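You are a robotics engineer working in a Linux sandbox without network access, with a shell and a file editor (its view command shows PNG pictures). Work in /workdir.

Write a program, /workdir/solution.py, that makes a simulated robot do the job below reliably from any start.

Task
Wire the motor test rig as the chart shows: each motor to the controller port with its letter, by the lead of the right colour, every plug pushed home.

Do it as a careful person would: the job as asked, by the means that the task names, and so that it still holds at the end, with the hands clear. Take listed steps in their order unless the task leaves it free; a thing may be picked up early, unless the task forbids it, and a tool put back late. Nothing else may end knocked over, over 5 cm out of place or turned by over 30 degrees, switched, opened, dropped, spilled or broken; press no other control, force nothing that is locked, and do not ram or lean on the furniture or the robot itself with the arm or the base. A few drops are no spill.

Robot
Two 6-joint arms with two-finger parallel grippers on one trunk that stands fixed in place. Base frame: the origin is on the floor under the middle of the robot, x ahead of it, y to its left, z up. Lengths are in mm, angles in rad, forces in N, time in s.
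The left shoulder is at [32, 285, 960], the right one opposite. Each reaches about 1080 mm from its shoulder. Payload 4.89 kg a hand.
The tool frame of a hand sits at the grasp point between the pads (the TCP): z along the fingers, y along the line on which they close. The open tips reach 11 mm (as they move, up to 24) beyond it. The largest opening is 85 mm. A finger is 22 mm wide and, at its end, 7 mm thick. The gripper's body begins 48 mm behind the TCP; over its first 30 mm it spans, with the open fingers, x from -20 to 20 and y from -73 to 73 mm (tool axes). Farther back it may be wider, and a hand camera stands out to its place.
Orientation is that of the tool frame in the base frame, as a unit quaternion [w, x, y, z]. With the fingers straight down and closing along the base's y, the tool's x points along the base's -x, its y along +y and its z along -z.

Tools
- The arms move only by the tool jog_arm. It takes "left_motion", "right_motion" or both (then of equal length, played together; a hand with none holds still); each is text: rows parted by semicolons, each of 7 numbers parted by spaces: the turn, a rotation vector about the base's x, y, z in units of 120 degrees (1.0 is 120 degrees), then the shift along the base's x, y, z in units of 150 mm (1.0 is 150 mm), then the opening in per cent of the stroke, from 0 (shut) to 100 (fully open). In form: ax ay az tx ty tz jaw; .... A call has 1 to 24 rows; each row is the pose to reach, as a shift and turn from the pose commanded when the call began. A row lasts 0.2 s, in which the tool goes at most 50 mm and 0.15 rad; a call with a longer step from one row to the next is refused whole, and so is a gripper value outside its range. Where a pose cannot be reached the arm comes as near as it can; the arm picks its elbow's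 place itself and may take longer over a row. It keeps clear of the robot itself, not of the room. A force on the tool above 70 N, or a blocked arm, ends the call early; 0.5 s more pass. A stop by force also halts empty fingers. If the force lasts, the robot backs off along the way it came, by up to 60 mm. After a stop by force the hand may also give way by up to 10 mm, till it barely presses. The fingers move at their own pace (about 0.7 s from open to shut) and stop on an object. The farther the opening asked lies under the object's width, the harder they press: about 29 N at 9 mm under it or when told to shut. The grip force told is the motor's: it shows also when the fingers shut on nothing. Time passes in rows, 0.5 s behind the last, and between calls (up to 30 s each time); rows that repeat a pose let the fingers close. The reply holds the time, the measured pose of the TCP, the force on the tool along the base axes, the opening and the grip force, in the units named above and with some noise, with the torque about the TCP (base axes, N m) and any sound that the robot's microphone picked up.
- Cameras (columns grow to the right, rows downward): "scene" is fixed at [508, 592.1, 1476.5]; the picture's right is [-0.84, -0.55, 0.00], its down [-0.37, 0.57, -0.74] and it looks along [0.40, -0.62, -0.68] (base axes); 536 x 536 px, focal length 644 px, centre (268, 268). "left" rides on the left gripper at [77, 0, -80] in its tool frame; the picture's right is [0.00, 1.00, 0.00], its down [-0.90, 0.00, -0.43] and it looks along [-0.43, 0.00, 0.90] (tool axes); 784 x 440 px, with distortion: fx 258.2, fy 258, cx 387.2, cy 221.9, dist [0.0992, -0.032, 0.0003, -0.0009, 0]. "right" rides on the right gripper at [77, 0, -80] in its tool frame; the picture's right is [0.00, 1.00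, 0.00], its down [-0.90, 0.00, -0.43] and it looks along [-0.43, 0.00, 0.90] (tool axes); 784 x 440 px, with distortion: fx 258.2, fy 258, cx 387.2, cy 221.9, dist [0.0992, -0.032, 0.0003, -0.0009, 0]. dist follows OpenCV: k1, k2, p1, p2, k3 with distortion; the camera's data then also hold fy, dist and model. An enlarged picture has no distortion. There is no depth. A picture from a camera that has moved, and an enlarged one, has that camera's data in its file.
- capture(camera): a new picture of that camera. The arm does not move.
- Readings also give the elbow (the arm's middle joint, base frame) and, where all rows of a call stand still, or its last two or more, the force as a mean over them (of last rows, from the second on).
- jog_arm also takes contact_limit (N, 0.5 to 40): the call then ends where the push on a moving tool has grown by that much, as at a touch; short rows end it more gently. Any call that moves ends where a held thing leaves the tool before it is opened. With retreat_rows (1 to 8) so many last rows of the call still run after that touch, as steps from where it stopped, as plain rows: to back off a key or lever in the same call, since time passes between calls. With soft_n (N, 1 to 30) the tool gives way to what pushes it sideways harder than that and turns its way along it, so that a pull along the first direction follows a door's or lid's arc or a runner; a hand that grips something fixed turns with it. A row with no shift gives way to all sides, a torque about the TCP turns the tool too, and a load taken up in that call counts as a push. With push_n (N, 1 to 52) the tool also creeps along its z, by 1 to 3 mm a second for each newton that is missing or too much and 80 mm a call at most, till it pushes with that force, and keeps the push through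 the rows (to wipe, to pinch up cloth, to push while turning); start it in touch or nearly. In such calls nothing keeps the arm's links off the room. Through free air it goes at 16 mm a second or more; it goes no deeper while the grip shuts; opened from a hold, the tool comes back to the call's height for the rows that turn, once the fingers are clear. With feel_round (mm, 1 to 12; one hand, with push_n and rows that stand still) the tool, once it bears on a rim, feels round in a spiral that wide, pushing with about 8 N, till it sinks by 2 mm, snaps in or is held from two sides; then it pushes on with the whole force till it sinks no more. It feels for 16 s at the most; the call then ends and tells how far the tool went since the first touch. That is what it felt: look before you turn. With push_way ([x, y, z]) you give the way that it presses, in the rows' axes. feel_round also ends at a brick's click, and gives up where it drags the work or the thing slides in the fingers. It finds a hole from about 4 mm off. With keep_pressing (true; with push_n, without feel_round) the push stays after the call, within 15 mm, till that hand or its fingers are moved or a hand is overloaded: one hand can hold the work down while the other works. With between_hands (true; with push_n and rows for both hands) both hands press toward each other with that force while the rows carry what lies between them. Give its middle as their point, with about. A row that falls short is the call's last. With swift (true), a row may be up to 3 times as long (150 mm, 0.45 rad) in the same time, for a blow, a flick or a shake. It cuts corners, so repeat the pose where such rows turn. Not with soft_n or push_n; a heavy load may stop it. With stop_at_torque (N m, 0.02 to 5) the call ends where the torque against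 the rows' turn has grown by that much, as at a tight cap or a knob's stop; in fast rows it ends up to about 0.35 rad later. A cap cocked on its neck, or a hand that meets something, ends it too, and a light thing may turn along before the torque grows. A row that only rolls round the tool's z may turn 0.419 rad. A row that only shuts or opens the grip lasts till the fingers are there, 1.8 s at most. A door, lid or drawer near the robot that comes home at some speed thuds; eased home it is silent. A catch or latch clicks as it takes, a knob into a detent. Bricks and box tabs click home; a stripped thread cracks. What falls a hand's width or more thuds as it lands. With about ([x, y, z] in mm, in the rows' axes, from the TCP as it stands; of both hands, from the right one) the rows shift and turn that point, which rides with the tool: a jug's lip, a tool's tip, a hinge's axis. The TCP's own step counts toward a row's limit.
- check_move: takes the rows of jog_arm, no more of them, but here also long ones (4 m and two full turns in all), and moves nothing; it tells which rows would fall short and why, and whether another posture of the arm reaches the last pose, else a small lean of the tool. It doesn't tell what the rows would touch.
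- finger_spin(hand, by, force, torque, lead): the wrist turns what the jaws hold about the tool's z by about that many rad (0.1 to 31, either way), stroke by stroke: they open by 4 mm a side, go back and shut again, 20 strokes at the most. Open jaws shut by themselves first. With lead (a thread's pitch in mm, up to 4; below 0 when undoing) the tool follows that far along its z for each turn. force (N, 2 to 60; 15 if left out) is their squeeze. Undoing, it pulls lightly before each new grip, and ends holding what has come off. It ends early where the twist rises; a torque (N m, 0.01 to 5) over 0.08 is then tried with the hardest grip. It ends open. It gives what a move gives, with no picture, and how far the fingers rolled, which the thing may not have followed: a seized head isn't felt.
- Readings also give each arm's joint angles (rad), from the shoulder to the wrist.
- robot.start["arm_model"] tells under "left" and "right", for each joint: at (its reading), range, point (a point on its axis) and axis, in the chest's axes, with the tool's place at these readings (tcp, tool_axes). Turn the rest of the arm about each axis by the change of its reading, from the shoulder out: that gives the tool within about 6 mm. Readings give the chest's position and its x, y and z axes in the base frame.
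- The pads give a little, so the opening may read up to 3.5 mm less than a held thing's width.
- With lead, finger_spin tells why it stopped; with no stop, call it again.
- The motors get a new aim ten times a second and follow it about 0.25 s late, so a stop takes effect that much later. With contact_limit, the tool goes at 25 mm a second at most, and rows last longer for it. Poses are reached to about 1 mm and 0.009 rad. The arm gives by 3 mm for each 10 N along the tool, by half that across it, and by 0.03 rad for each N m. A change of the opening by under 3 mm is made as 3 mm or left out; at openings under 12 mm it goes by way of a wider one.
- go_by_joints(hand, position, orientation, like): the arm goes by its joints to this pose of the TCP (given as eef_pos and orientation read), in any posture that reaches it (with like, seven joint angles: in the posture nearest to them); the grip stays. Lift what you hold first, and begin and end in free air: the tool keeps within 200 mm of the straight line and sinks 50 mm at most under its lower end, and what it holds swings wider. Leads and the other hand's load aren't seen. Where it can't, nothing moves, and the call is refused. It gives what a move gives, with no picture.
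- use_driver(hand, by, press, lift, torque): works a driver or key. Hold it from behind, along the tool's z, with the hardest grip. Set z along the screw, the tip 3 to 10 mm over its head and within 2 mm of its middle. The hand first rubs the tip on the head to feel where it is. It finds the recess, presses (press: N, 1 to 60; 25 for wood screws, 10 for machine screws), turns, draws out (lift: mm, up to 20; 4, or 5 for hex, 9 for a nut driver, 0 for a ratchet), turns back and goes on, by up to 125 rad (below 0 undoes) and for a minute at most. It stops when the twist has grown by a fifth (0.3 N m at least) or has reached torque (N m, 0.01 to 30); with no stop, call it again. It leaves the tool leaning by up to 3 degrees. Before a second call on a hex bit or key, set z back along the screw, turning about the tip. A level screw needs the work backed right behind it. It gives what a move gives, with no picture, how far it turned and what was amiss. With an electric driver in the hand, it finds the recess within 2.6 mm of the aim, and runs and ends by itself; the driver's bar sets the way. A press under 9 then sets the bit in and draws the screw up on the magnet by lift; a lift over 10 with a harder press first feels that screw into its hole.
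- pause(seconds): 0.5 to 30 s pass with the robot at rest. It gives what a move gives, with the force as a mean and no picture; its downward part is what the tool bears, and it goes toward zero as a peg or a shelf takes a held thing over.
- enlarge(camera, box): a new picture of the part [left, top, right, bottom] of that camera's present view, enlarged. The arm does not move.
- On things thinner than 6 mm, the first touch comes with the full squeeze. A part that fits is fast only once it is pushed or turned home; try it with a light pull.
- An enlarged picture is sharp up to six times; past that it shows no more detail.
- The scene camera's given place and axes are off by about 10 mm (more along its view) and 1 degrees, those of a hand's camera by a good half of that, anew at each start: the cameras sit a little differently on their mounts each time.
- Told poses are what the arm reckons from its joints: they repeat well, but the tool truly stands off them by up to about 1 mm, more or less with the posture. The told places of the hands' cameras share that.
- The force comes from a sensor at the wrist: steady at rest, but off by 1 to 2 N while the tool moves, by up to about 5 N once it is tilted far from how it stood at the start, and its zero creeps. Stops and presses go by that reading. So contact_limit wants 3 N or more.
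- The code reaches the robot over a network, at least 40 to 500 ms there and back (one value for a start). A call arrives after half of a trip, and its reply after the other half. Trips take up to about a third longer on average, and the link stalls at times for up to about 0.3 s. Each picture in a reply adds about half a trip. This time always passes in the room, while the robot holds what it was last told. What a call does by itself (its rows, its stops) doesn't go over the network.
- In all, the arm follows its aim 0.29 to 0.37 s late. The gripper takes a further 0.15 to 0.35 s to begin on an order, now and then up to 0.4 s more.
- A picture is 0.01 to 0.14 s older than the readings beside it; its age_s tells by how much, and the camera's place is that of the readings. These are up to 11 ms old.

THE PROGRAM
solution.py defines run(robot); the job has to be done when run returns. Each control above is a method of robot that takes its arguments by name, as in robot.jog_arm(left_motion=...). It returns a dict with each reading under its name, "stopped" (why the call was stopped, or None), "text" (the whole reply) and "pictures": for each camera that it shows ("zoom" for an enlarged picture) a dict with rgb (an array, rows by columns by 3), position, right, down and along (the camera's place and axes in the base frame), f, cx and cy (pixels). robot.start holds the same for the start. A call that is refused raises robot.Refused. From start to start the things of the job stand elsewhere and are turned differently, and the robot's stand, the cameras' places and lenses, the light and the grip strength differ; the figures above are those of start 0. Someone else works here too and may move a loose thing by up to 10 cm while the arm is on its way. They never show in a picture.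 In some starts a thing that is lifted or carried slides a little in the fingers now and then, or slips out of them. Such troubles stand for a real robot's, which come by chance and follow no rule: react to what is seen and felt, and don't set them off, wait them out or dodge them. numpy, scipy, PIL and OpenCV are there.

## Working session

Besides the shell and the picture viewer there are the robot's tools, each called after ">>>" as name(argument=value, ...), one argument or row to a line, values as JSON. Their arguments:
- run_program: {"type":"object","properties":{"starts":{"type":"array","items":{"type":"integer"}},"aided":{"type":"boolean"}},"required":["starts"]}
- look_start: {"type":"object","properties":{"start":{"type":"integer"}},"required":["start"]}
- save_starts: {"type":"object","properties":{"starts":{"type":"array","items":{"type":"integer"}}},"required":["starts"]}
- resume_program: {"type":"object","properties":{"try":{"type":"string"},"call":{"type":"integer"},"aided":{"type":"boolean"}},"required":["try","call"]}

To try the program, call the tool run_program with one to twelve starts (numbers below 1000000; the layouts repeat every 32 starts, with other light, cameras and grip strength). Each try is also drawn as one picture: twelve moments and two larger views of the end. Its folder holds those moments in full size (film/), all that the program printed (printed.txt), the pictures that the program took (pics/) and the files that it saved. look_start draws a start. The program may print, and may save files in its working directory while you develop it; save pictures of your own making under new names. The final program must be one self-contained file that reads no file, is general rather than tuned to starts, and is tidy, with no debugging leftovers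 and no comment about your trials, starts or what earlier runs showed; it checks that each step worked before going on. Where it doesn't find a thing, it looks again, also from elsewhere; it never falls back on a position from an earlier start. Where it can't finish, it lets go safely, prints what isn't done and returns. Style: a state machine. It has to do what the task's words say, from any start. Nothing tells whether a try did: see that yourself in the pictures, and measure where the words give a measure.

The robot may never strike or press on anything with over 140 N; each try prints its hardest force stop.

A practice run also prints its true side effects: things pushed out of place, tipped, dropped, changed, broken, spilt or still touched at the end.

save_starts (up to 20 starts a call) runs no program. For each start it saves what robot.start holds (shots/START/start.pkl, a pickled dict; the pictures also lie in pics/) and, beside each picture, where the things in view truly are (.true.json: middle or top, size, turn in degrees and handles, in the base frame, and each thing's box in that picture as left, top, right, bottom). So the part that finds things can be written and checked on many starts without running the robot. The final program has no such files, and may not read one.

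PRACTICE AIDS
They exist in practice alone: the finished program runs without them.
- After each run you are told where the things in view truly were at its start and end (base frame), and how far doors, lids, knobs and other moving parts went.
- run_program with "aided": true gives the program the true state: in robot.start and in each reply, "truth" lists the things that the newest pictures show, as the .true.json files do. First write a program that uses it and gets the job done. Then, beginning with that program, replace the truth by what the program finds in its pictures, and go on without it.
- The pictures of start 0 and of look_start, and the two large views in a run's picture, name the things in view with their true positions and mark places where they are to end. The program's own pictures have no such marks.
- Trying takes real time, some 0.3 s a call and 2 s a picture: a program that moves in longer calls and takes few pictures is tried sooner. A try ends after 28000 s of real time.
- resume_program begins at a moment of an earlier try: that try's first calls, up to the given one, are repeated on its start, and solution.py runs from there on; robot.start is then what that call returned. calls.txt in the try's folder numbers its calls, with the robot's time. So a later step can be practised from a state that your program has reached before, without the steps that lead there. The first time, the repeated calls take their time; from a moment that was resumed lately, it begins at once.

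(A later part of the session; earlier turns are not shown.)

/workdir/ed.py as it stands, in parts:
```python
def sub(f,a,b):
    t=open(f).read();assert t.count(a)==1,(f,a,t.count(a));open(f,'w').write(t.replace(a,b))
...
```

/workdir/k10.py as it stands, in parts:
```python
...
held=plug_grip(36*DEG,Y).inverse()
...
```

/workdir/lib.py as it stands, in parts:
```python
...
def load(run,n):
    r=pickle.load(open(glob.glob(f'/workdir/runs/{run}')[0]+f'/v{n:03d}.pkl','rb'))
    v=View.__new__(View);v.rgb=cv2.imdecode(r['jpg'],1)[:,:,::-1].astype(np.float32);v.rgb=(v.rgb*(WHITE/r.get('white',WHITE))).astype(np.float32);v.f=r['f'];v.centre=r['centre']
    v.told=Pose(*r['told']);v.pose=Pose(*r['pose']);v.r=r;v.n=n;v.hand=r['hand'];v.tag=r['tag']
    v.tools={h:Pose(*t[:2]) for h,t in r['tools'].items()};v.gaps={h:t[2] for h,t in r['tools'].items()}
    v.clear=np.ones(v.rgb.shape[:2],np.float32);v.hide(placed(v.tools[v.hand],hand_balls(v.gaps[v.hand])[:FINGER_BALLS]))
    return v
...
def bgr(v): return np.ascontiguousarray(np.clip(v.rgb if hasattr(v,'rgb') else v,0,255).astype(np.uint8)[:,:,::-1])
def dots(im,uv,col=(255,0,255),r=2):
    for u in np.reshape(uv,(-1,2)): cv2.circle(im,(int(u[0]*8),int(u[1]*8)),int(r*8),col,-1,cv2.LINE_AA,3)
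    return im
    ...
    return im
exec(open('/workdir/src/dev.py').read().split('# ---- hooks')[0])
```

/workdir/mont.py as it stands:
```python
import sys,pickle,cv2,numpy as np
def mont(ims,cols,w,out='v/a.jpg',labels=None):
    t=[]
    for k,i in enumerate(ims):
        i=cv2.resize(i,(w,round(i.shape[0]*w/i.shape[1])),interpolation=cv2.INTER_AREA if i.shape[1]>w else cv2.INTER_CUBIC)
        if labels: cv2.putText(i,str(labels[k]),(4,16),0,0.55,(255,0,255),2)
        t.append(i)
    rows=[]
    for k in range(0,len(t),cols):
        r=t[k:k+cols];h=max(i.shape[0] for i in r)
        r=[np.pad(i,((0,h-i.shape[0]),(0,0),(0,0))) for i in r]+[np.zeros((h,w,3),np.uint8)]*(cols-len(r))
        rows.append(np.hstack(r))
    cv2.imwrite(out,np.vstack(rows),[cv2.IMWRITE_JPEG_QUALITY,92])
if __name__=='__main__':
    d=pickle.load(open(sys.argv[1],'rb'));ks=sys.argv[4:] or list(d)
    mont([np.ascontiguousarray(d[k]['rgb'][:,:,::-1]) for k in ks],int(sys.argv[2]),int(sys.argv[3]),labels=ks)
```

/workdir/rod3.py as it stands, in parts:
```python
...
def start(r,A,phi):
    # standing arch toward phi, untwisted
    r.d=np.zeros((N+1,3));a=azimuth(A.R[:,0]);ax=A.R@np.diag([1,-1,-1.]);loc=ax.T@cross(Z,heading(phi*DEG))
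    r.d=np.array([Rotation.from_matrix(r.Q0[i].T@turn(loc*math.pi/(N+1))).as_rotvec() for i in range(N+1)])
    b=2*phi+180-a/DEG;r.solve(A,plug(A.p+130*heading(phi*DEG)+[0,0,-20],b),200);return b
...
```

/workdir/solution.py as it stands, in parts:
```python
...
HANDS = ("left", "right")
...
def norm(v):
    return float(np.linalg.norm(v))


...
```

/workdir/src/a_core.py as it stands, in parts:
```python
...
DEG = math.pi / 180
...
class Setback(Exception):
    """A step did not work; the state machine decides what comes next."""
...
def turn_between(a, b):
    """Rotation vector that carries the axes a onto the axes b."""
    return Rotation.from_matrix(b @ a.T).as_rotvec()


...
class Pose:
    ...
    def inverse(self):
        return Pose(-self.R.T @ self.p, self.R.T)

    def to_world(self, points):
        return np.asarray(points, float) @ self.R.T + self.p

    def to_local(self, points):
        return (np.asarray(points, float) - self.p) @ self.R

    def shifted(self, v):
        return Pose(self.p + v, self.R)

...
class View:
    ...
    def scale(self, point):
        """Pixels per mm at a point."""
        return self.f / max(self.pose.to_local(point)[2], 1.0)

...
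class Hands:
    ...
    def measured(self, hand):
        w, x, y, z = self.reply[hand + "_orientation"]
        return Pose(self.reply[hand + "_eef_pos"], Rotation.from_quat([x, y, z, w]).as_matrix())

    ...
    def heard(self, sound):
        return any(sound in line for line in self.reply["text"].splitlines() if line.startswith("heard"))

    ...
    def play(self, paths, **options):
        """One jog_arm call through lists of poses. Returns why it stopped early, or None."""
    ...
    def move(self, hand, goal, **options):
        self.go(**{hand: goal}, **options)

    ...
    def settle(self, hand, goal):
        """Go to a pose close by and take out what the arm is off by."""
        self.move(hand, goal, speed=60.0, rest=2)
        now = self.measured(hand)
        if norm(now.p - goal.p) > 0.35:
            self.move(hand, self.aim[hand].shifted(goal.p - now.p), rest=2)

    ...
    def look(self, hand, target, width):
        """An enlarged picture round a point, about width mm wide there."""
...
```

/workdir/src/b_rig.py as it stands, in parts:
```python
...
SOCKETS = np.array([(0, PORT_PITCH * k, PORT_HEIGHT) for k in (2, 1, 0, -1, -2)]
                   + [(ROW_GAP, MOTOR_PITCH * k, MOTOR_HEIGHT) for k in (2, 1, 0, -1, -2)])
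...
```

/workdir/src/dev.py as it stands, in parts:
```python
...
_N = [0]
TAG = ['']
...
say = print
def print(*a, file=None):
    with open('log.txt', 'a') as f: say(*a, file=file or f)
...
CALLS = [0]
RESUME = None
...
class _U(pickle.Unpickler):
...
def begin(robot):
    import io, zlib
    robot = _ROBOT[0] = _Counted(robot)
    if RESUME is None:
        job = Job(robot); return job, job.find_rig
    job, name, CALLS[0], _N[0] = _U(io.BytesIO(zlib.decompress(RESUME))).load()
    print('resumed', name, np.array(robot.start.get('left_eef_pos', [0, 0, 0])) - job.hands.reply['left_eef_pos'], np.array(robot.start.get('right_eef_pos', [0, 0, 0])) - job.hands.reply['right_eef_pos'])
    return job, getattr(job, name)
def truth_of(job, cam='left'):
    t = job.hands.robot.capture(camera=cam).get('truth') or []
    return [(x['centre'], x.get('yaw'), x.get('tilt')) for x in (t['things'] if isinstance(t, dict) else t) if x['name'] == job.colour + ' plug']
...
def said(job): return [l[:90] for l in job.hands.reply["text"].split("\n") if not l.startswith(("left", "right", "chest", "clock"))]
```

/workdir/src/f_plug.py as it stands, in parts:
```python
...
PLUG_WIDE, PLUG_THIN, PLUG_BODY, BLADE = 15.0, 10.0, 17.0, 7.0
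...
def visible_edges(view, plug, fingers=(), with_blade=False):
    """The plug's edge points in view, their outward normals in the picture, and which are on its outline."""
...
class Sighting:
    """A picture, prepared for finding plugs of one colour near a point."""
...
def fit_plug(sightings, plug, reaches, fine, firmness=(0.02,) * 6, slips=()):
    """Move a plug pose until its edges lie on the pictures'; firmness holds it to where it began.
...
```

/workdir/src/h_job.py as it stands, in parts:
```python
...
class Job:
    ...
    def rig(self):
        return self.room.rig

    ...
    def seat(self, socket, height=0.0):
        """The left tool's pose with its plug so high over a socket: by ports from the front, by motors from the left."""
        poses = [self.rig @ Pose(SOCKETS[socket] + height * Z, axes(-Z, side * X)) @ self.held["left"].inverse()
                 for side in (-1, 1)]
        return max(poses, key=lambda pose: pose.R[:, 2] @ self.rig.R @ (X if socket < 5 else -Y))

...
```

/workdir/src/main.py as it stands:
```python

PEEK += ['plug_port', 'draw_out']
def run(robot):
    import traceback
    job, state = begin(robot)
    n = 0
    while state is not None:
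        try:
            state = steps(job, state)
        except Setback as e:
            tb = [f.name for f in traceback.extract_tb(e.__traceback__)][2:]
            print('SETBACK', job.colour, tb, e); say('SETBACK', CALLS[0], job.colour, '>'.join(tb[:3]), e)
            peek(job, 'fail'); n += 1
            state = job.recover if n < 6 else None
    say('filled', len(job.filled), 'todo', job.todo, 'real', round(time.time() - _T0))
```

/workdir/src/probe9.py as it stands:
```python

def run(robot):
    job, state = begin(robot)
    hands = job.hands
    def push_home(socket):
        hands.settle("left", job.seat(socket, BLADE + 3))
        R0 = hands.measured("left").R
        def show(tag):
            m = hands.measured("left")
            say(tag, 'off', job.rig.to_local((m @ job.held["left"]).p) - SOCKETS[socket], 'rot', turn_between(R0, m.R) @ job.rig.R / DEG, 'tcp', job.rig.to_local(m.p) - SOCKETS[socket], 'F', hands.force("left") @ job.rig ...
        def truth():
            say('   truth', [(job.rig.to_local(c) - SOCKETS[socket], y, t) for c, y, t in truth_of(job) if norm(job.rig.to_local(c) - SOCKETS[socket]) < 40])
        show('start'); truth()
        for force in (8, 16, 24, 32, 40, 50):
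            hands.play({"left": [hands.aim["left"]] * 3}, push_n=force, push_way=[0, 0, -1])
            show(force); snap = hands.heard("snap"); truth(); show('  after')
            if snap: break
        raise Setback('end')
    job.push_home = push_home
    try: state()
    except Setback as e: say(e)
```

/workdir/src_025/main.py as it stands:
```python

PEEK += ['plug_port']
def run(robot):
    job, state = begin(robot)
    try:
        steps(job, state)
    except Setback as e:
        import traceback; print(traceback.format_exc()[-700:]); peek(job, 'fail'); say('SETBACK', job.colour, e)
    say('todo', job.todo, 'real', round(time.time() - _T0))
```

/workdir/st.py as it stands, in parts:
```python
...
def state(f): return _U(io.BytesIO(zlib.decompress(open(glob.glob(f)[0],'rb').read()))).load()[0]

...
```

```bash
cd /workdir && cat > mk.py <<'EOF'
#!/usr/bin/env python3
"""mk.py main.py [state.bin ...]"""
import sys,glob,py_compile
t=''.join(open(f).read() for f in sorted(glob.glob('/workdir/src/[a-h]_*.py')))
if len(sys.argv)==1: t=''.join(l for l in t.splitlines(True) if not l.rstrip().endswith('#dbg'))
if len(sys.argv)>1:
    t+=open('/workdir/src/dev.py').read()
    if len(sys.argv)>2: t+='RESUME = %r\n'%[open(glob.glob(a)[0],'rb').read() for a in sys.argv[2:]]
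    t+=open(sys.argv[1]).read()
open('/workdir/solution.py','w').write(t);py_compile.compile('/workdir/solution.py',doraise=True)
EOF
python3 - <<'EOF'
from ed import *
sub('/workdir/src/dev.py','''    job, name, CALLS[0], _N[0] = _U(io.BytesIO(zlib.decompress(RESUME))).load()
''','''    job, name, CALLS[0], _N[0] = min((_U(io.BytesIO(zlib.decompress(r))).load() for r in RESUME), key=lambda s: sum(norm(np.subtract(robot.start[h + '_eef_pos'], s[0].hands.reply[h + '_eef_pos'])) for h in HANDS) + abs(robot.start['clock'] - s[0].hands.reply['clock']))
''')
EOF
cat ed.py; ./mk.py src/probe9.py runs/028_start3/state_207_plug_port.bin runs/028_start4/state_063_plug_motor.bin; grep -c "s\[0\].hands" solution.py
```

```text
def sub(f,a,b):
    t=open(f).read();assert t.count(a)==1,(f,a,t.count(a));open(f,'w').write(t.replace(a,b))
def cut(f,a,b,new):
    t=open(f).read();assert t.count(a)==1,(f,a,t.count(a));i=t.index(a);j=t.index(b,i) if b else len(t);open(f,'w').write(t[:i]+new+t[j:])
A,B,C,D,E,F,H=['/workdir/src/'+n+'.py' for n in 'a_core b_rig c_chart d_leads e_room f_plug h_job'.split()]
1
```

>>> resume_program(
  try="028_start3",
  call=207,
  aided=true,
)

```text
start 3: the program ran to its end; ended at 485 s after 13 calls; force stops 0; side effects: mr green lead out is still touched; mr green lead is still touched; picture: runs/030_start3/film.png
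truly, at the start (base frame, mm): red lead middle [835.0, 6.0, 754.0]; red plug middle [927.0, 7.0, 755.0], turned -42.0 degrees; red plug middle [924.0, -10.0, 755.0], turned -179.0 degrees; green lead middle [861.0, -41.0, 753.0]; green plug middle [949.0, -69.0, 755.0], turned -113.0 degrees; green plug middle [934.0, -100.0, 755.0], turned -57.0 degrees; blue lead middle [743.0, -135.0, 752.0]; blue plug middle [836.0, -129.0, 755.0], turned -7.0 degrees; blue plug middle [832.0, -163.0, 755.0], turned -4.0 degrees; yellow lead middle [904.0, -261.0, 752.0]; yellow plug middle [985.0, -216.0, 755.0], turned 23.0 degrees; yellow plug middle [996.0, -248.0, 755.0], turned 17.0 degrees; white lead middle [727.0, -273.0, 752.0]; white plug middle [820.0, -261.0, 755.0], turned 1.0 degrees; white plug middle [818.0, -295.0, 755.0], turned -5.0 degrees; motor test rig middle [810.0, 187.0, 783.0], turned -85.0 degrees
truly, at the end (base frame, mm): red lead middle [842.0, -40.0, 752.0]; red plug middle [926.0, 3.0, 755.0], turned 24.0 degrees; red plug middle [932.0, -24.0, 755.0], turned 163.0 degrees; green lead middle [781.0, 136.0, 881.0]; green plug middle [770.0, 220.0, 798.0], turned -85.0 degrees; green plug middle [843.0, 76.0, 822.0], turned -86.0 degrees; blue lead middle [743.0, -135.0, 752.0]; blue plug middle [836.0, -129.0, 755.0], turned -11.0 degrees; blue plug middle [832.0, -163.0, 755.0], turned -4.0 degrees; yellow lead middle [904.0, -261.0, 752.0]; yellow plug middle [985.0, -216.0, 755.0], turned 23.0 degrees; yellow plug middle [996.0, -248.0, 755.0], turned 17.0 degrees; white lead middle [727.0, -273.0, 752.0]; white plug middle [820.0, -261.0, 755.0], turned 1.0 degrees; white plug middle [818.0, -295.0, 755.0], turned -5.0 degrees; motor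 test rig middle [810.0, 187.0, 783.0], turned -85.0 degrees
start off [0.21 0.03 9.84] rot [0. 0. 0.] tcp [-9.06 -0.   38.76] F [-0.46 -0.76 -0.4 ] gap 9.9 t 478.0 []
   truth [(array([ 0.3 , -0.98, 14.56]), -85.0, 2)]
8 off [0.31 0.23 6.07] rot [-0.08 -0.77  0.11] tcp [-9.34  0.22 34.86] F [-1.95  0.66 10.9 ] gap 9.9 t 480.2 []
   truth [(array([ 0.3 , -0.98, 10.56]), -85.0, 3)]
  after off [0.31 0.23 6.07] rot [-0.08 -0.77  0.11] tcp [-9.34  0.22 34.86] F [-1.95  0.66 10.9 ] gap 9.9 t 480.2 []
16 off [0.34 0.23 6.05] rot [-0.1  -1.23  0.1 ] tcp [-9.54  0.24 34.76] F [-2.12  1.08 16.3 ] gap 9.9 t 482.3 []
   truth [(array([ 0.3 , -0.98, 10.56]), -85.0, 4)]
  after off [0.34 0.23 6.05] rot [-0.1  -1.23  0.1 ] tcp [-9.54  0.24 34.76] F [-2.12  1.08 16.3 ] gap 9.9 t 482.3 []
24 off [-0.21 -0.09  0.4 ] rot [-0.19 -0.97  0.06] tcp [-9.96 -0.03 29.16] F [-4.15 -0.46 16.1 ] gap 9.9 t 484.4 ['heard: snap']
   truth [(array([-0.7 , -0.89,  5.56]), -85.0, 3)]
  after off [-0.21 -0.09  0.4 ] rot [-0.19 -0.97  0.06] tcp [-9.96 -0.03 29.16] F [-4.15 -0.46 16.1 ] gap 9.9 t 484.4 ['heard: snap']
end
```

>>> resume_program(
  try="028_start4",
  call=63,
  aided=true,
)

```text
start 4: the program ran to its end; ended at 153 s after 18 calls; force stops 1, the hardest at 70 N; side effects: mr green lead out is still touched; mr green lead in is still touched; picture: runs/031_start4/film.png
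truly, at the start (base frame, mm): red lead middle [830.0, 54.0, 752.0]; red plug middle [918.0, 74.0, 755.0], turned 11.0 degrees; red plug middle [923.0, 41.0, 755.0], turned 12.0 degrees; green lead middle [747.0, 23.0, 752.0]; green plug middle [840.0, 20.0, 755.0], turned -17.0 degrees; green plug middle [833.0, -13.0, 755.0], turned -4.0 degrees; blue lead middle [697.0, -82.0, 752.0]; blue plug middle [782.0, -43.0, 755.0], turned 15.0 degrees; blue plug middle [790.0, -76.0, 755.0], turned 18.0 degrees; yellow lead middle [829.0, -109.0, 752.0]; yellow plug middle [917.0, -78.0, 755.0], turned 13.0 degrees; yellow plug middle [922.0, -112.0, 755.0], turned 7.0 degrees; white lead middle [826.0, -190.0, 752.0]; white plug middle [917.0, -170.0, 755.0], turned -5.0 degrees; white plug middle [918.0, -204.0, 755.0], turned 8.0 degrees; motor test rig middle [791.0, 292.0, 783.0], turned -86.0 degrees
truly, at the end (base frame, mm): red lead middle [830.0, 54.0, 752.0]; red plug middle [918.0, 74.0, 755.0], turned 11.0 degrees; red plug middle [923.0, 41.0, 755.0], turned 12.0 degrees; green lead middle [753.0, 145.0, 918.0]; green plug middle [822.0, 178.0, 828.0], turned 93.0 degrees; green plug middle [699.0, 63.0, 859.0], turned 80.0 degrees; blue lead middle [697.0, -82.0, 752.0]; blue plug middle [782.0, -43.0, 755.0], turned 15.0 degrees; blue plug middle [790.0, -76.0, 755.0], turned 18.0 degrees; yellow lead middle [829.0, -109.0, 752.0]; yellow plug middle [917.0, -78.0, 755.0], turned 13.0 degrees; yellow plug middle [922.0, -112.0, 755.0], turned 7.0 degrees; white lead middle [826.0, -190.0, 752.0]; white plug middle [917.0, -170.0, 755.0], turned -5.0 degrees; white plug middle [918.0, -204.0, 755.0], turned 8.0 degrees; motor test rig middle [791.0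, 292.0, 783.0], turned -86.0 degrees
start off [-0.27 -0.33  9.91] rot [0. 0. 0.] tcp [-0.25  4.65 38.29] F [ 0.89 -1.76 -0.1 ] gap 14.8 t 139.5 []
   truth [(array([-0.86, -3.32, 14.39]), 93.0, 3)]
8 off [-0.21 -0.17  7.53] rot [-0.29 -0.12 -0.13] tcp [-0.23  4.95 35.89] F [-2.5  -1.54 10.7 ] gap 14.8 t 141.5 []
   truth [(array([-0.86, -3.32, 12.39]), 93.0, 3)]
  after off [-0.21 -0.17  7.53] rot [-0.29 -0.12 -0.13] tcp [-0.23  4.95 35.89] F [-2.5  -1.54 10.7 ] gap 14.8 t 141.5 []
16 off [-0.26 -0.1   7.54] rot [-0.37 -0.19 -0.1 ] tcp [-0.32  5.06 35.89] F [-4.22 -1.74 16.2 ] gap 14.8 t 143.7 []
   truth [(array([-0.86, -3.32, 12.39]), 93.0, 3)]
  after off [-0.26 -0.1   7.54] rot [-0.37 -0.19 -0.1 ] tcp [-0.32  5.06 35.89] F [-4.22 -1.74 16.2 ] gap 14.8 t 143.7 []
24 off [-0.13 -0.13  7.46] rot [-0.63 -0.44 -0.1 ] tcp [-0.32  5.16 35.79] F [-6.23 -1.91 24.2 ] gap 14.8 t 145.8 []
   truth [(array([-0.86, -3.32, 12.39]), 93.0, 3)]
  after off [-0.13 -0.13  7.46] rot [-0.63 -0.44 -0.1 ] tcp [-0.32  5.16 35.79] F [-6.23 -1.91 24.2 ] gap 14.8 t 145.8 []
32 off [-0.01 -0.1   7.46] rot [-0.55 -0.42  0.23] tcp [-0.22  5.15 35.79] F [-8.19 -2.69 32.7 ] gap 14.8 t 147.9 []
   truth [(array([ 0.14, -3.39, 12.39]), 93.0, 3)]
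  after off [-0.01 -0.1   7.46] rot [-0.55 -0.42  0.23] tcp [-0.22  5.15 35.79] F [-8.19 -2.69 32.7 ] gap 14.8 t 147.9 []
40 off [0.   0.01 7.47] rot [-0.73 -0.44  0.15] tcp [-0.2   5.35 35.79] F [-9.86 -2.28 40.2 ] gap 14.8 t 150.0 []
   truth [(array([ 0.2 , -2.39, 12.39]), 93.0, 4)]
  after off [0.   0.01 7.47] rot [-0.73 -0.44  0.15] tcp [-0.2   5.35 35.79] F [-9.86 -2.28 40.2 ] gap 14.8 t 150.0 []
50 off [1.35 1.71 1.76] rot [-0.54 -0.16 -0.02] tcp [ 1.3   6.96 30.09] F [ 1.02 -1.37  1.2 ] gap 14.8 t 152.1 ['stops so far: 1, the hardest at 70 N', 'l passed its limit at 70 N (the readings']
   truth [(array([ 0.27, -1.39, 11.39]), 93.0, 6)]
  after off [1.35 1.71 1.76] rot [-0.54 -0.16 -0.02] tcp [ 1.3   6.96 30.09] F [ 1.02 -1.37  1.2 ] gap 14.8 t 152.1 ['stops so far: 1, the hardest at 70 N', 'l passed its limit at 70 N (the readings']
end
```

```bash
cd /workdir && cat lib.py st.py; cat > k17.py <<'EOF'
exec(open('st.py').read())
import sys
run='028_start4'
job=state(f'runs/{run}/state_063_plug_motor.bin')
ims=[]
for n in (18,22):
    v=load(run,n); im=bgr(v)
    tool=Pose(*v.tools['left'][:2]) if hasattr(v,'tools') else None
    print(n,v.tag,tool and tool.p)
    ims.append(im)
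    if n==22:
        plug=tool@job.held['left']
        _,px,_,_=visible_edges(v,plug)
        for p in px: cv2.circle(im,tuple(int(round(c)) for c in p),1,(0,0,255),-1)
mont(ims,2,784)
EOF
python3 k17.py
```

```text
import glob,pickle,os,time
for _f in sorted(glob.glob('/workdir/src/[a-h]_*.py')):
    if os.path.basename(_f)[1]=='_': exec(compile(open(_f).read(),_f,'exec'))
from mont import mont
np.set_printoptions(precision=2,suppress=True,linewidth=200)
def load(run,n):
    r=pickle.load(open(glob.glob(f'/workdir/runs/{run}')[0]+f'/v{n:03d}.pkl','rb'))
    v=View.__new__(View);v.rgb=cv2.imdecode(r['jpg'],1)[:,:,::-1].astype(np.float32);v.rgb=(v.rgb*(WHITE/r.get('white',WHITE))).astype(np.float32);v.f=r['f'];v.centre=r['centre']
    v.told=Pose(*r['told']);v.pose=Pose(*r['pose']);v.r=r;v.n=n;v.hand=r['hand'];v.tag=r['tag']
    v.tools={h:Pose(*t[:2]) for h,t in r['tools'].items()};v.gaps={h:t[2] for h,t in r['tools'].items()}
    v.clear=np.ones(v.rgb.shape[:2],np.float32);v.hide(placed(v.tools[v.hand],hand_balls(v.gaps[v.hand])[:FINGER_BALLS]))
    return v
def loadall(run): return [load(run,int(f[-7:-4])) for f in sorted(glob.glob(f'/workdir/runs/{run}/v???.pkl'))]
def bgr(v): return np.ascontiguousarray(np.clip(v.rgb if hasattr(v,'rgb') else v,0,255).astype(np.uint8)[:,:,::-1])
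def dots(im,uv,col=(255,0,255),r=2):
    for u in np.reshape(uv,(-1,2)): cv2.circle(im,(int(u[0]*8),int(u[1]*8)),int(r*8),col,-1,cv2.LINE_AA,3)
    return im
def crop(v,plug,w=50,edges=True,extra=None):
    c=v.project(plug.to_world(PLUG_MIDDLE));s=v.scale(plug.p);k=300/(w*s)
    M=np.array([[k,0,150-k*c[0]],[0,k,150-k*c[1]]]);im=cv2.warpAffine(bgr(v),M,(300,300),flags=cv2.INTER_CUBIC)
    if edges: dots(im,visible_edges(v,plug)[1]*k+M[:,2],r=.9)
    if extra is not None: dots(im,v.project(extra)*k+M[:,2],(0,255,255),r=1.2)
    return im
exec(open('/workdir/src/dev.py').read().split('# ---- hooks')[0])
exec(open('lib.py').read())
import zlib,io
class _U(pickle.Unpickler):
    def persistent_load(self, k): return None if k == 'robot' else globals()[k[1:]]
def state(f): return _U(io.BytesIO(zlib.decompress(open(glob.glob(f)[0],'rb').read()))).load()[0]

def cases(kind):
    import re
    out=[]
    for f in sorted(glob.glob('runs/*/log.txt')):
        run=f.split('/')[1]
        if run<'024': continue
        for l in open(f):
            w=l.split()
            if re.match('-- '+kind,l): out.append((run,int(w[4]),int(w[6]),w[2]))
    return outTraceback (most recent call last):
  File "/workdir/k17.py", line 8, in <module>
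    tool=Pose(*v.tools['left'][:2]) if hasattr(v,'tools') else None
               ~~~~~~~~~~~~~~~^^^^
TypeError: 'Pose' object is not subscriptable
```

```bash
cd /workdir && sed -i "s/tool=Pose(\*v.tools\['left'\]\[:2\]) if hasattr(v,'tools') else None/tool=v.tools['left']/" k17.py && python3 k17.py
```

```text
18 grasp_plug [771.2 -27.2 927.4]
22 check_rig [821.4 184.3 975.1]
```

View /workdir/v/a.jpg

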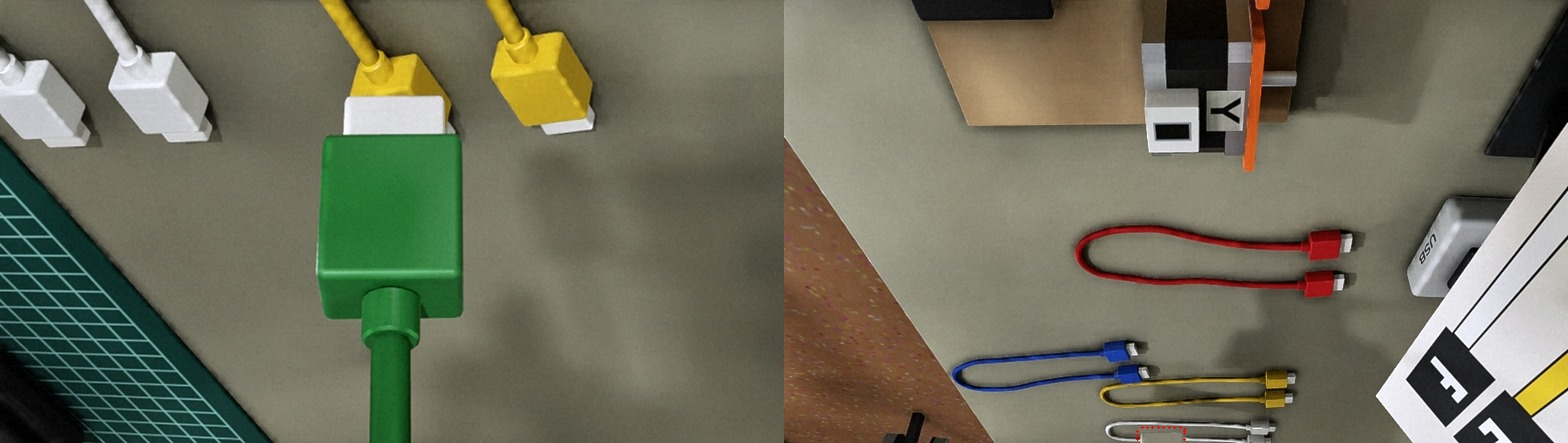

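```bash
cd /workdir && cat > src/probe10.py <<'EOF'

def run(robot):
    job, state = begin(robot)
    hands = job.hands
    def inhand(tag):
        TAG[0] = tag
        tool = hands.measured("left")
        hands.look("left", (tool @ job.held["left"]).to_world([0, 0, -5]), 60)
        t = sorted(truth_of(job), key=lambda t: norm(t[0] - tool.p))[0]
        say(tag, _N[0], 'truth in plug frame', (tool @ job.held["left"]).to_local(t[0]), t[1:])
    def push_home(socket):
        inhand('pre')
        hands.settle("left", job.seat(socket, BLADE + 3))
        inhand('settled')
        raise Setback('end')
    job.push_home = push_home
    inhand('first')
    try: state()
    except Setback as e: say(e)
EOF
./mk.py src/probe10.py runs/028_start3/state_207_plug_port.bin runs/028_start4/state_063_plug_motor.bin runs/028_start18/state_157_plug_port.bin
```

```text
(no output)
```

>>> resume_program(
  try="028_start4",
  call=63,
  aided=true,
)

```text
start 4: the program ran to its end; ended at 143 s after 11 calls; force stops 0; side effects: mr green lead out is still touched; mr green lead in is still touched; picture: runs/032_start4/film.png
truly, at the start (base frame, mm): red lead middle [830.0, 54.0, 752.0]; red plug middle [918.0, 74.0, 755.0], turned 11.0 degrees; red plug middle [923.0, 41.0, 755.0], turned 12.0 degrees; green lead middle [747.0, 23.0, 752.0]; green plug middle [840.0, 20.0, 755.0], turned -17.0 degrees; green plug middle [833.0, -13.0, 755.0], turned -4.0 degrees; blue lead middle [697.0, -82.0, 752.0]; blue plug middle [782.0, -43.0, 755.0], turned 15.0 degrees; blue plug middle [790.0, -76.0, 755.0], turned 18.0 degrees; yellow lead middle [829.0, -109.0, 752.0]; yellow plug middle [917.0, -78.0, 755.0], turned 13.0 degrees; yellow plug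 middle [922.0, -112.0, 755.0], turned 7.0 degrees; white lead middle [826.0, -190.0, 752.0]; white plug middle [917.0, -170.0, 755.0], turned -5.0 degrees; white plug middle [918.0, -204.0, 755.0], turned 8.0 degrees; motor test rig middle [791.0, 292.0, 783.0], turned -86.0 degrees
truly, at the end (base frame, mm): red lead middle [830.0, 54.0, 752.0]; red plug middle [918.0, 74.0, 755.0], turned 11.0 degrees; red plug middle [923.0, 41.0, 755.0], turned 12.0 degrees; green lead middle [753.0, 142.0, 921.0]; green plug middle [821.0, 177.0, 832.0], turned 93.0 degrees; green plug middle [700.0, 62.0, 859.0], turned 80.0 degrees; blue lead middle [697.0, -82.0, 752.0]; blue plug middle [782.0, -43.0, 755.0], turned 15.0 degrees; blue plug middle [790.0, -76.0, 755.0], turned 18.0 degrees; yellow lead middle [829.0, -109.0, 752.0]; yellow plug middle [917.0, -78.0, 755.0], turned 13.0 degrees; yellow plug middle [922.0, -112.0, 755.0], turned 7.0 degrees; white lead middle [826.0, -190.0, 752.0]; white plug middle [917.0, -170.0, 755.0], turned -5.0 degrees; white plug middle [918.0, -204.0, 755.0], turned 8.0 degrees; motor test rig middle [791.0, 292.0, 783.0], turned -86.0 degrees
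first 22 truth in plug frame [ 0.52 -2.47 -4.36] (58.0, 49)
pre 24 truth in plug frame [ 0.01 -3.   -4.21] (93.0, 2)
settled 25 truth in plug frame [ 0.33 -2.98 -4.91] (93.0, 2)
end
```

>>> resume_program(
  try="028_start3",
  call=207,
  aided=true,
)

```text
start 3: the program ran to its end; ended at 482 s after 12 calls; force stops 0; side effects: mr green lead out is still touched; mr green lead is still touched; picture: runs/033_start3/film.png
truly, at the start (base frame, mm): red lead middle [835.0, 6.0, 754.0]; red plug middle [927.0, 7.0, 755.0], turned -42.0 degrees; red plug middle [924.0, -10.0, 755.0], turned -179.0 degrees; green lead middle [861.0, -41.0, 753.0]; green plug middle [949.0, -69.0, 755.0], turned -113.0 degrees; green plug middle [934.0, -100.0, 755.0], turned -57.0 degrees; blue lead middle [743.0, -135.0, 752.0]; blue plug middle [836.0, -129.0, 755.0], turned -7.0 degrees; blue plug middle [832.0, -163.0, 755.0], turned -4.0 degrees; yellow lead middle [904.0, -261.0, 752.0]; yellow plug middle [985.0, -216.0, 755.0], turned 23.0 degrees; yellow plug middle [996.0, -248.0, 755.0], turned 17.0 degrees; white lead middle [727.0, -273.0, 752.0]; white plug middle [820.0, -261.0, 755.0], turned 1.0 degrees; white plug middle [818.0, -295.0, 755.0], turned -5.0 degrees; motor test rig middle [810.0, 187.0, 783.0], turned -85.0 degrees
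truly, at the end (base frame, mm): red lead middle [842.0, -40.0, 752.0]; red plug middle [926.0, 3.0, 755.0], turned 24.0 degrees; red plug middle [932.0, -24.0, 755.0], turned 163.0 degrees; green lead middle [783.0, 135.0, 887.0]; green plug middle [771.0, 220.0, 807.0], turned -85.0 degrees; green plug middle [843.0, 76.0, 822.0], turned -86.0 degrees; blue lead middle [743.0, -135.0, 752.0]; blue plug middle [836.0, -129.0, 755.0], turned -11.0 degrees; blue plug middle [832.0, -163.0, 755.0], turned -4.0 degrees; yellow lead middle [904.0, -261.0, 752.0]; yellow plug middle [985.0, -216.0, 755.0], turned 23.0 degrees; yellow plug middle [996.0, -248.0, 755.0], turned 17.0 degrees; white lead middle [727.0, -273.0, 752.0]; white plug middle [820.0, -261.0, 755.0], turned 1.0 degrees; white plug middle [818.0, -295.0, 755.0], turned -5.0 degrees; motor test rig middle [810.0, 187.0, 783.0], turned -85.0 degrees
first 63 truth in plug frame [ 0.21  0.88 -5.17] (-100.0, 5)
pre 65 truth in plug frame [ 0.46  0.83 -4.88] (-85.0, 3)
settled 66 truth in plug frame [ 0.56  0.94 -4.68] (-85.0, 3)
end
```

>>> resume_program(
  try="028_start18",
  call=157,
  aided=true,
)

```text
start 18: the program ran to its end; ended at 378 s after 12 calls; force stops 0; side effects: mr green lead in is still touched; picture: runs/034_start18/film.png
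truly, at the start (base frame, mm): red lead middle [712.0, 39.0, 752.0]; red plug middle [794.0, 82.0, 755.0], turned 16.0 degrees; red plug middle [804.0, 50.0, 755.0], turned 0.0 degrees; green lead middle [877.0, -35.0, 752.0]; green plug middle [966.0, -7.0, 755.0], turned 0.0 degrees; green plug middle [970.0, -40.0, 755.0], turned 13.0 degrees; blue lead middle [920.0, -142.0, 752.0]; blue plug middle [995.0, -112.0, 755.0], turned 65.0 degrees; blue plug middle [1015.0, -140.0, 755.0], turned 29.0 degrees; yellow lead middle [771.0, -168.0, 752.0]; yellow plug middle [864.0, -165.0, 755.0], turned 13.0 degrees; yellow plug middle [859.0, -198.0, 755.0], turned -9.0 degrees; white lead middle [840.0, -223.0, 752.0]; white plug middle [934.0, -220.0, 755.0], turned -11.0 degrees; white plug middle [928.0, -253.0, 755.0], turned -9.0 degrees; motor test rig middle [826.0, 279.0, 783.0], turned -100.0 degrees
truly, at the end (base frame, mm): red lead middle [712.0, 39.0, 752.0]; red plug middle [794.0, 82.0, 755.0], turned 16.0 degrees; red plug middle [804.0, 50.0, 755.0], turned 0.0 degrees; green lead middle [783.0, 233.0, 882.0]; green plug middle [831.0, 162.0, 822.0], turned 80.0 degrees; green plug middle [797.0, 320.0, 808.0], turned 80.0 degrees; blue lead middle [920.0, -142.0, 752.0]; blue plug middle [995.0, -112.0, 755.0], turned -28.0 degrees; blue plug middle [1015.0, -140.0, 755.0], turned 29.0 degrees; yellow lead middle [771.0, -168.0, 752.0]; yellow plug middle [864.0, -165.0, 755.0], turned 13.0 degrees; yellow plug middle [859.0, -198.0, 755.0], turned -9.0 degrees; white lead middle [840.0, -223.0, 752.0]; white plug middle [934.0, -220.0, 755.0], turned -11.0 degrees; white plug middle [928.0, -253.0, 755.0], turned -9.0 degrees; motor test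 rig middle [826.0, 279.0, 783.0], turned -100.0 degrees
first 50 truth in plug frame [-0.5   0.11 -5.42] (80.0, 1)
pre 52 truth in plug frame [-0.14 -0.13 -5.73] (80.0, 3)
settled 53 truth in plug frame [ 0.32  0.81 -5.23] (80.0, 3)
end
```

```bash
cd /workdir && cat > k17.py <<'EOF'
exec(open('st.py').read())
ims=[]
for run,st,ns in (('032_start4','028_start4/state_063*',(22,24,25)),('033_start3','028_start3/state_207*',(63,65,66)),('034_start18','028_start18/state_157*',(50,52,53))):
    job=state('runs/'+st)
    for n in ns:
        v=load(run,n); im=bgr(v); tool=v.tools['left']; plug=tool@job.held['left']
        v.clear[:]=1
        s=Sighting(v,'green',plug.p)
        fit=fit_plug([s],plug,(2,1.2,0.7,0.5),True)
        d=plug.inverse()@fit.plug
        print(run,n,fit.agreement,'shift of face',d.p,'tip',d.to_world([0,0,7])-[0,0,7],'rot',turn_between(np.eye(3),d.R)/DEG, v.scale(plug.p))
        dots(im,visible_edges(v,plug)[1],(0,0,255),2); dots(im,visible_edges(v,fit.plug)[1],(0,255,255),2)
        ims.append(im)
mont(ims,3,600)
EOF
python3 k17.py
```

```text
032_start4 22 [0.76] shift of face [-0.02 -0.56 -1.34] tip [ 0.4  -0.69 -1.36] rot [1.1  3.41 2.91] 12.417123290842563
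032_start4 24 [0.66] shift of face [-0.3  -0.44 -1.05] tip [-0.09 -0.5  -1.05] rot [0.54 1.7  2.2 ] 12.416638807932559
032_start4 25 [0.68] shift of face [-0.46  1.56 -0.8 ] tip [-0.34  2.89 -0.93] rot [-10.88   1.21   2.56] 12.445696157492602
033_start3 63 [0.71] shift of face [-1.16  0.19 -0.52] tip [-0.73  0.14 -0.53] rot [0.53 3.55 2.27] 12.31872261262914
033_start3 65 [0.8] shift of face [-0.93 -0.16  0.68] tip [-1.36 -0.17  0.67] rot [ 0.04 -3.51 -0.76] 12.340011499569865
033_start3 66 [0.8] shift of face [-1.   -0.11  0.83] tip [-1.42 -0.11  0.82] rot [-0.   -3.43 -0.74] 12.366046221997665
034_start18 50 [0.74] shift of face [ 0.85  0.29 -0.18] tip [ 1.38  0.29 -0.2 ] rot [0.04 4.34 1.32] 12.825023121387002
034_start18 52 [0.73] shift of face [ 0.02 -0.15 -0.18] tip [ 0.42  0.05 -0.19] rot [-1.65  3.28 -0.44] 12.812302209538185
034_start18 53 [0.81] shift of face [-1.95 -0.18 -0.33] tip [-1.73  0.   -0.33] rot [-1.49  1.8  -0.68] 12.812523686858482
```

View /workdir/v/a.jpg

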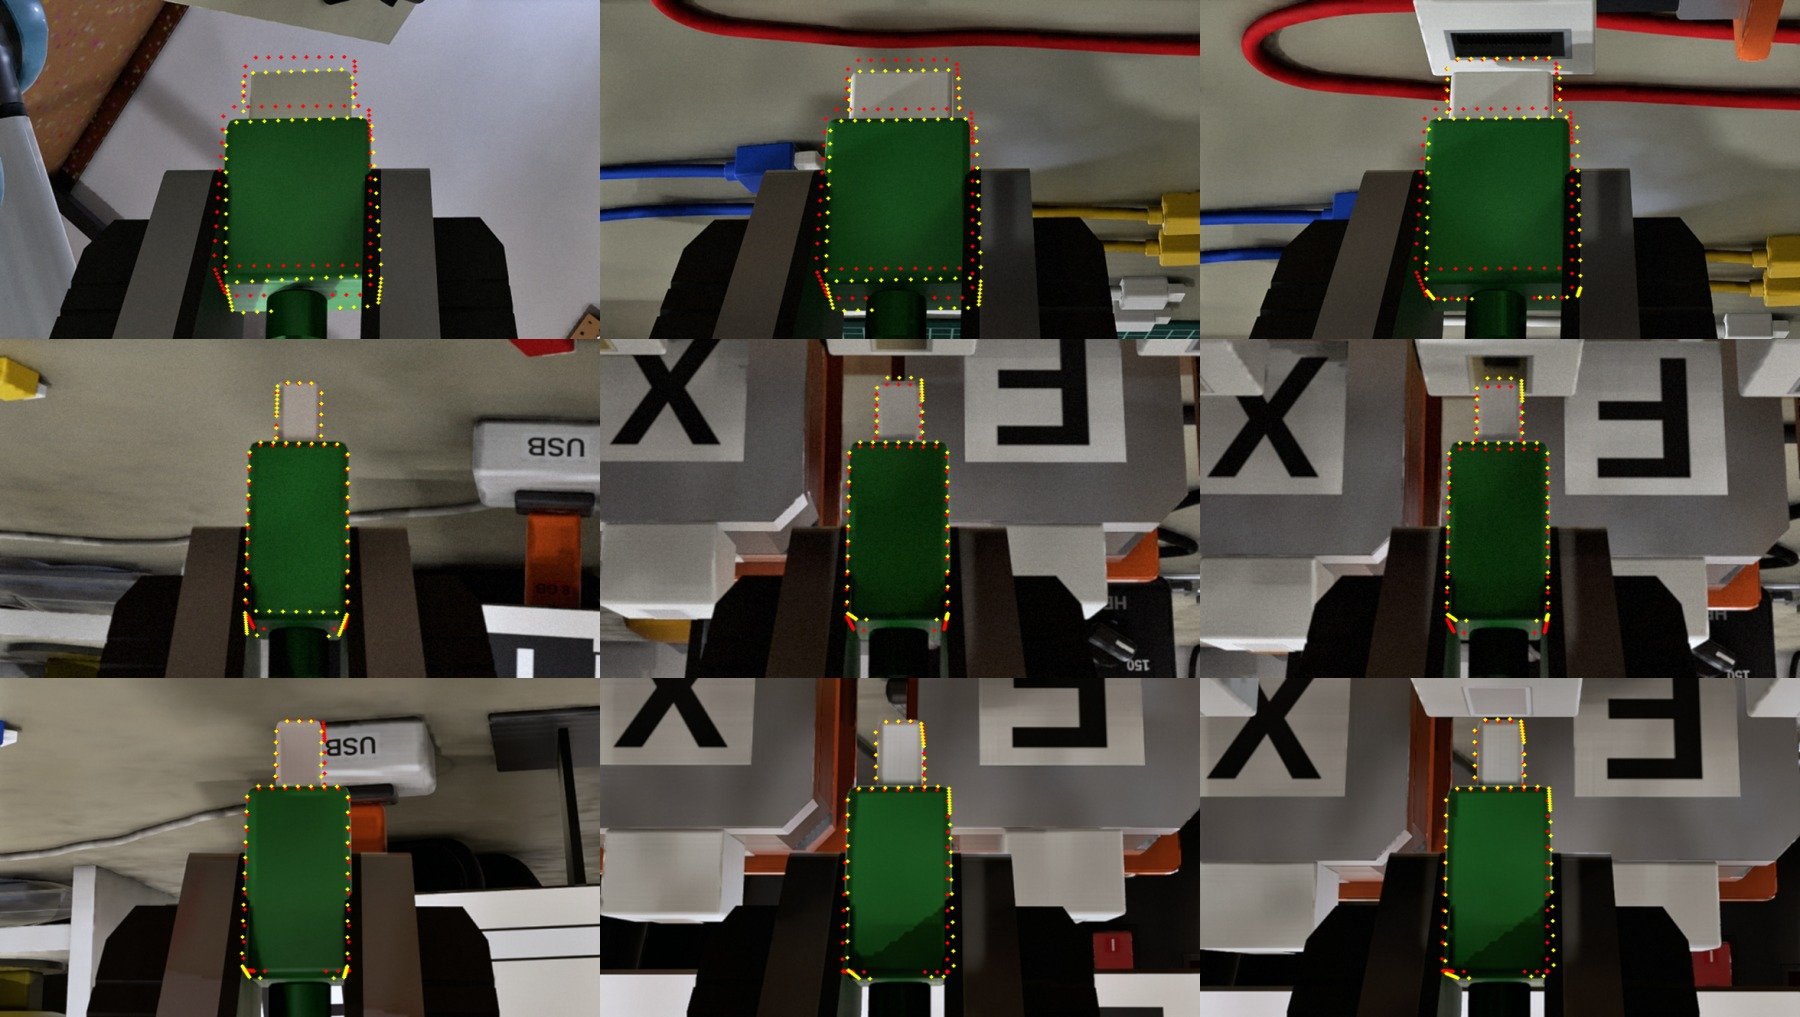

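```bash
cd /workdir && cat > src/probe9.py <<'EOF'

def run(robot):
    job, state = begin(robot)
    hands = job.hands
    def push_home(socket):
        hands.settle("left", job.seat(socket, BLADE + 3))
        R0 = hands.measured("left").R
        def show(tag):
            m = hands.measured("left")
            say(tag, 'off', job.rig.to_local((m @ job.held["left"]).p) - SOCKETS[socket], 'rot', turn_between(R0, m.R) @ job.rig.R / DEG, 'F', hands.force("left") @ job.rig.R, 't', hands.reply['clock'], [s[-40:] for s in said(job)])
            snap = hands.heard('snap')
            say('   truth', [(job.rig.to_local(c) - SOCKETS[socket], y, t) for c, y, t in truth_of(job) if norm(job.rig.to_local(c) - SOCKETS[socket]) < 40])
            return snap
        def press(force, **o):
            hands.play({"left": [hands.aim["left"]] * 3}, push_n=force, push_way=[0, 0, -1], **o)
            return show((force, o))
        press(12)
        press(10, feel_round=5)
        plug = hands.measured("left") @ job.held["left"]
        goal = job.seat(socket); goal = goal.shifted(plug.to_world([0, 0, BLADE]) - (goal @ job.held["left"]).to_world([0, 0, BLADE]) + 0.5 * Z)
        hands.move("left", goal, rest=2); show('straight')
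        for force in (16, 24, 32, 40):
            if press(force): break
        raise Setback('end')
    job.push_home = push_home
    try: state()
    except Setback as e: say(e)
EOF
./mk.py src/probe9.py runs/028_start3/state_207_plug_port.bin runs/028_start4/state_063_plug_motor.bin runs/028_start18/state_157_plug_port.bin
```

```text
(no output)
```

>>> resume_program(
  try="028_start4",
  call=63,
  aided=true,
)

```text
start 4: the program ran to its end; ended at 160 s after 14 calls; force stops 0; side effects: mr green lead out is still touched; mr green lead in is still touched; picture: runs/035_start4/film.png
truly, at the start (base frame, mm): red lead middle [830.0, 54.0, 752.0]; red plug middle [918.0, 74.0, 755.0], turned 11.0 degrees; red plug middle [923.0, 41.0, 755.0], turned 12.0 degrees; green lead middle [747.0, 23.0, 752.0]; green plug middle [840.0, 20.0, 755.0], turned -17.0 degrees; green plug middle [833.0, -13.0, 755.0], turned -4.0 degrees; blue lead middle [697.0, -82.0, 752.0]; blue plug middle [782.0, -43.0, 755.0], turned 15.0 degrees; blue plug middle [790.0, -76.0, 755.0], turned 18.0 degrees; yellow lead middle [829.0, -109.0, 752.0]; yellow plug middle [917.0, -78.0, 755.0], turned 13.0 degrees; yellow plug middle [922.0, -112.0, 755.0], turned 7.0 degrees; white lead middle [826.0, -190.0, 752.0]; white plug middle [917.0, -170.0, 755.0], turned -5.0 degrees; white plug middle [918.0, -204.0, 755.0], turned 8.0 degrees; motor test rig middle [791.0, 292.0, 783.0], turned -86.0 degrees
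truly, at the end (base frame, mm): red lead middle [830.0, 54.0, 752.0]; red plug middle [918.0, 74.0, 755.0], turned 11.0 degrees; red plug middle [923.0, 41.0, 755.0], turned 12.0 degrees; green lead middle [755.0, 145.0, 915.0]; green plug middle [822.0, 180.0, 822.0], turned 94.0 degrees; green plug middle [699.0, 63.0, 859.0], turned 80.0 degrees; blue lead middle [697.0, -82.0, 752.0]; blue plug middle [782.0, -43.0, 755.0], turned 15.0 degrees; blue plug middle [790.0, -76.0, 755.0], turned 18.0 degrees; yellow lead middle [829.0, -109.0, 752.0]; yellow plug middle [917.0, -78.0, 755.0], turned 13.0 degrees; yellow plug middle [922.0, -112.0, 755.0], turned 7.0 degrees; white lead middle [826.0, -190.0, 752.0]; white plug middle [917.0, -170.0, 755.0], turned -5.0 degrees; white plug middle [918.0, -204.0, 755.0], turned 8.0 degrees; motor test rig middle [791.0, 292.0, 783.0], turned -86.0 degrees
(12, {}) off [ 0.21 -0.41  7.42] rot [-0.41 -0.14 -0.21] F [-3.01 -1.71 14.3 ] t 139.4 []
   truth [(array([-0.  , -2.54, 12.39]), 93.0, 3)]
(10, {'feel_round': 5}) off [0.51 3.12 5.15] rot [0.5  0.46 0.95] F [-0.65 -0.76  0.5 ] t 152.5 [' since the first touch: [0.3, 3.1, -2.3]', 'ain, or is held from two sides; the comm']
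   truth [(array([0.19, 0.45, 9.39]), 94.0, 2)]
straight off [0.54 3.18 5.19] rot [0.   0.15 0.46] F [-0.21 -0.19 -0.8 ] t 154.6 []
   truth [(array([0.19, 0.45, 9.39]), 94.0, 2)]
(16, {}) off [0.55 3.31 3.83] rot [-0.54 -0.01  0.44] F [-4.11 -1.64 15.7 ] t 156.7 []
   truth [(array([0.19, 0.45, 8.39]), 94.0, 2)]
(24, {}) off [0.53 3.23 0.53] rot [-0.52 -0.19  0.41] F [-3.66 -2.37 17.2 ] t 158.8 ['heard: snap']
   truth [(array([0.19, 0.45, 5.39]), 94.0, 2)]
end
```

>>> resume_program(
  try="028_start3",
  call=207,
  aided=true,
)

```text
start 3: the program ran to its end; ended at 505 s after 16 calls; force stops 0; side effects: mr green lead out is still touched; mr green lead is still touched; picture: runs/036_start3/film.png
truly, at the start (base frame, mm): red lead middle [835.0, 6.0, 754.0]; red plug middle [927.0, 7.0, 755.0], turned -42.0 degrees; red plug middle [924.0, -10.0, 755.0], turned -179.0 degrees; green lead middle [861.0, -41.0, 753.0]; green plug middle [949.0, -69.0, 755.0], turned -113.0 degrees; green plug middle [934.0, -100.0, 755.0], turned -57.0 degrees; blue lead middle [743.0, -135.0, 752.0]; blue plug middle [836.0, -129.0, 755.0], turned -7.0 degrees; blue plug middle [832.0, -163.0, 755.0], turned -4.0 degrees; yellow lead middle [904.0, -261.0, 752.0]; yellow plug middle [985.0, -216.0, 755.0], turned 23.0 degrees; yellow plug middle [996.0, -248.0, 755.0], turned 17.0 degrees; white lead middle [727.0, -273.0, 752.0]; white plug middle [820.0, -261.0, 755.0], turned 1.0 degrees; white plug middle [818.0, -295.0, 755.0], turned -5.0 degrees; motor test rig middle [810.0, 187.0, 783.0], turned -85.0 degrees
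truly, at the end (base frame, mm): red lead middle [842.0, -40.0, 752.0]; red plug middle [926.0, 3.0, 755.0], turned 24.0 degrees; red plug middle [932.0, -24.0, 755.0], turned 163.0 degrees; green lead middle [780.0, 135.0, 881.0]; green plug middle [770.0, 220.0, 798.0], turned -85.0 degrees; green plug middle [843.0, 76.0, 822.0], turned -86.0 degrees; blue lead middle [743.0, -135.0, 752.0]; blue plug middle [836.0, -129.0, 755.0], turned -11.0 degrees; blue plug middle [832.0, -163.0, 755.0], turned -4.0 degrees; yellow lead middle [904.0, -261.0, 752.0]; yellow plug middle [985.0, -216.0, 755.0], turned 23.0 degrees; yellow plug middle [996.0, -248.0, 755.0], turned 17.0 degrees; white lead middle [727.0, -273.0, 752.0]; white plug middle [820.0, -261.0, 755.0], turned 1.0 degrees; white plug middle [818.0, -295.0, 755.0], turned -5.0 degrees; motor test rig middle [810.0, 187.0, 783.0], turned -85.0 degrees
(12, {}) off [ 0.21 -0.2   6.15] rot [ 0.06 -1.13  0.05] F [-0.76  1.77 16.  ] t 479.6 []
   truth [(array([ 0.3 , -0.96, 11.56]), -85.0, 3)]
(10, {'feel_round': 5}) off [-0.71 -0.8   4.53] rot [ 2.6  -2.01  0.19] F [-4.95 12.95  5.8 ] t 497.3 ['ince the first touch: [-1.2, -2.1, -1.7]']
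   truth [(array([-0.78, -1.87,  9.56]), -85.0, 6)]
straight off [-0.35 -0.39  4.5 ] rot [ 0.41 -0.27  0.19] F [-4.04 11.87  5.5 ] t 499.5 []
   truth [(array([-0.7 , -0.88,  9.56]), -85.0, 3)]
(16, {}) off [-0.3  -0.45  4.39] rot [ 0.28 -0.78  0.14] F [-5.02 10.85 15.4 ] t 501.6 []
   truth [(array([-0.7 , -0.88,  9.56]), -85.0, 3)]
(24, {}) off [-0.52 -0.79  0.49] rot [ 0.13 -0.77  0.2 ] F [-4.5  11.11 17.  ] t 503.8 ['heard: snap']
   truth [(array([-0.7 , -0.88,  5.56]), -85.0, 3)]
end
```

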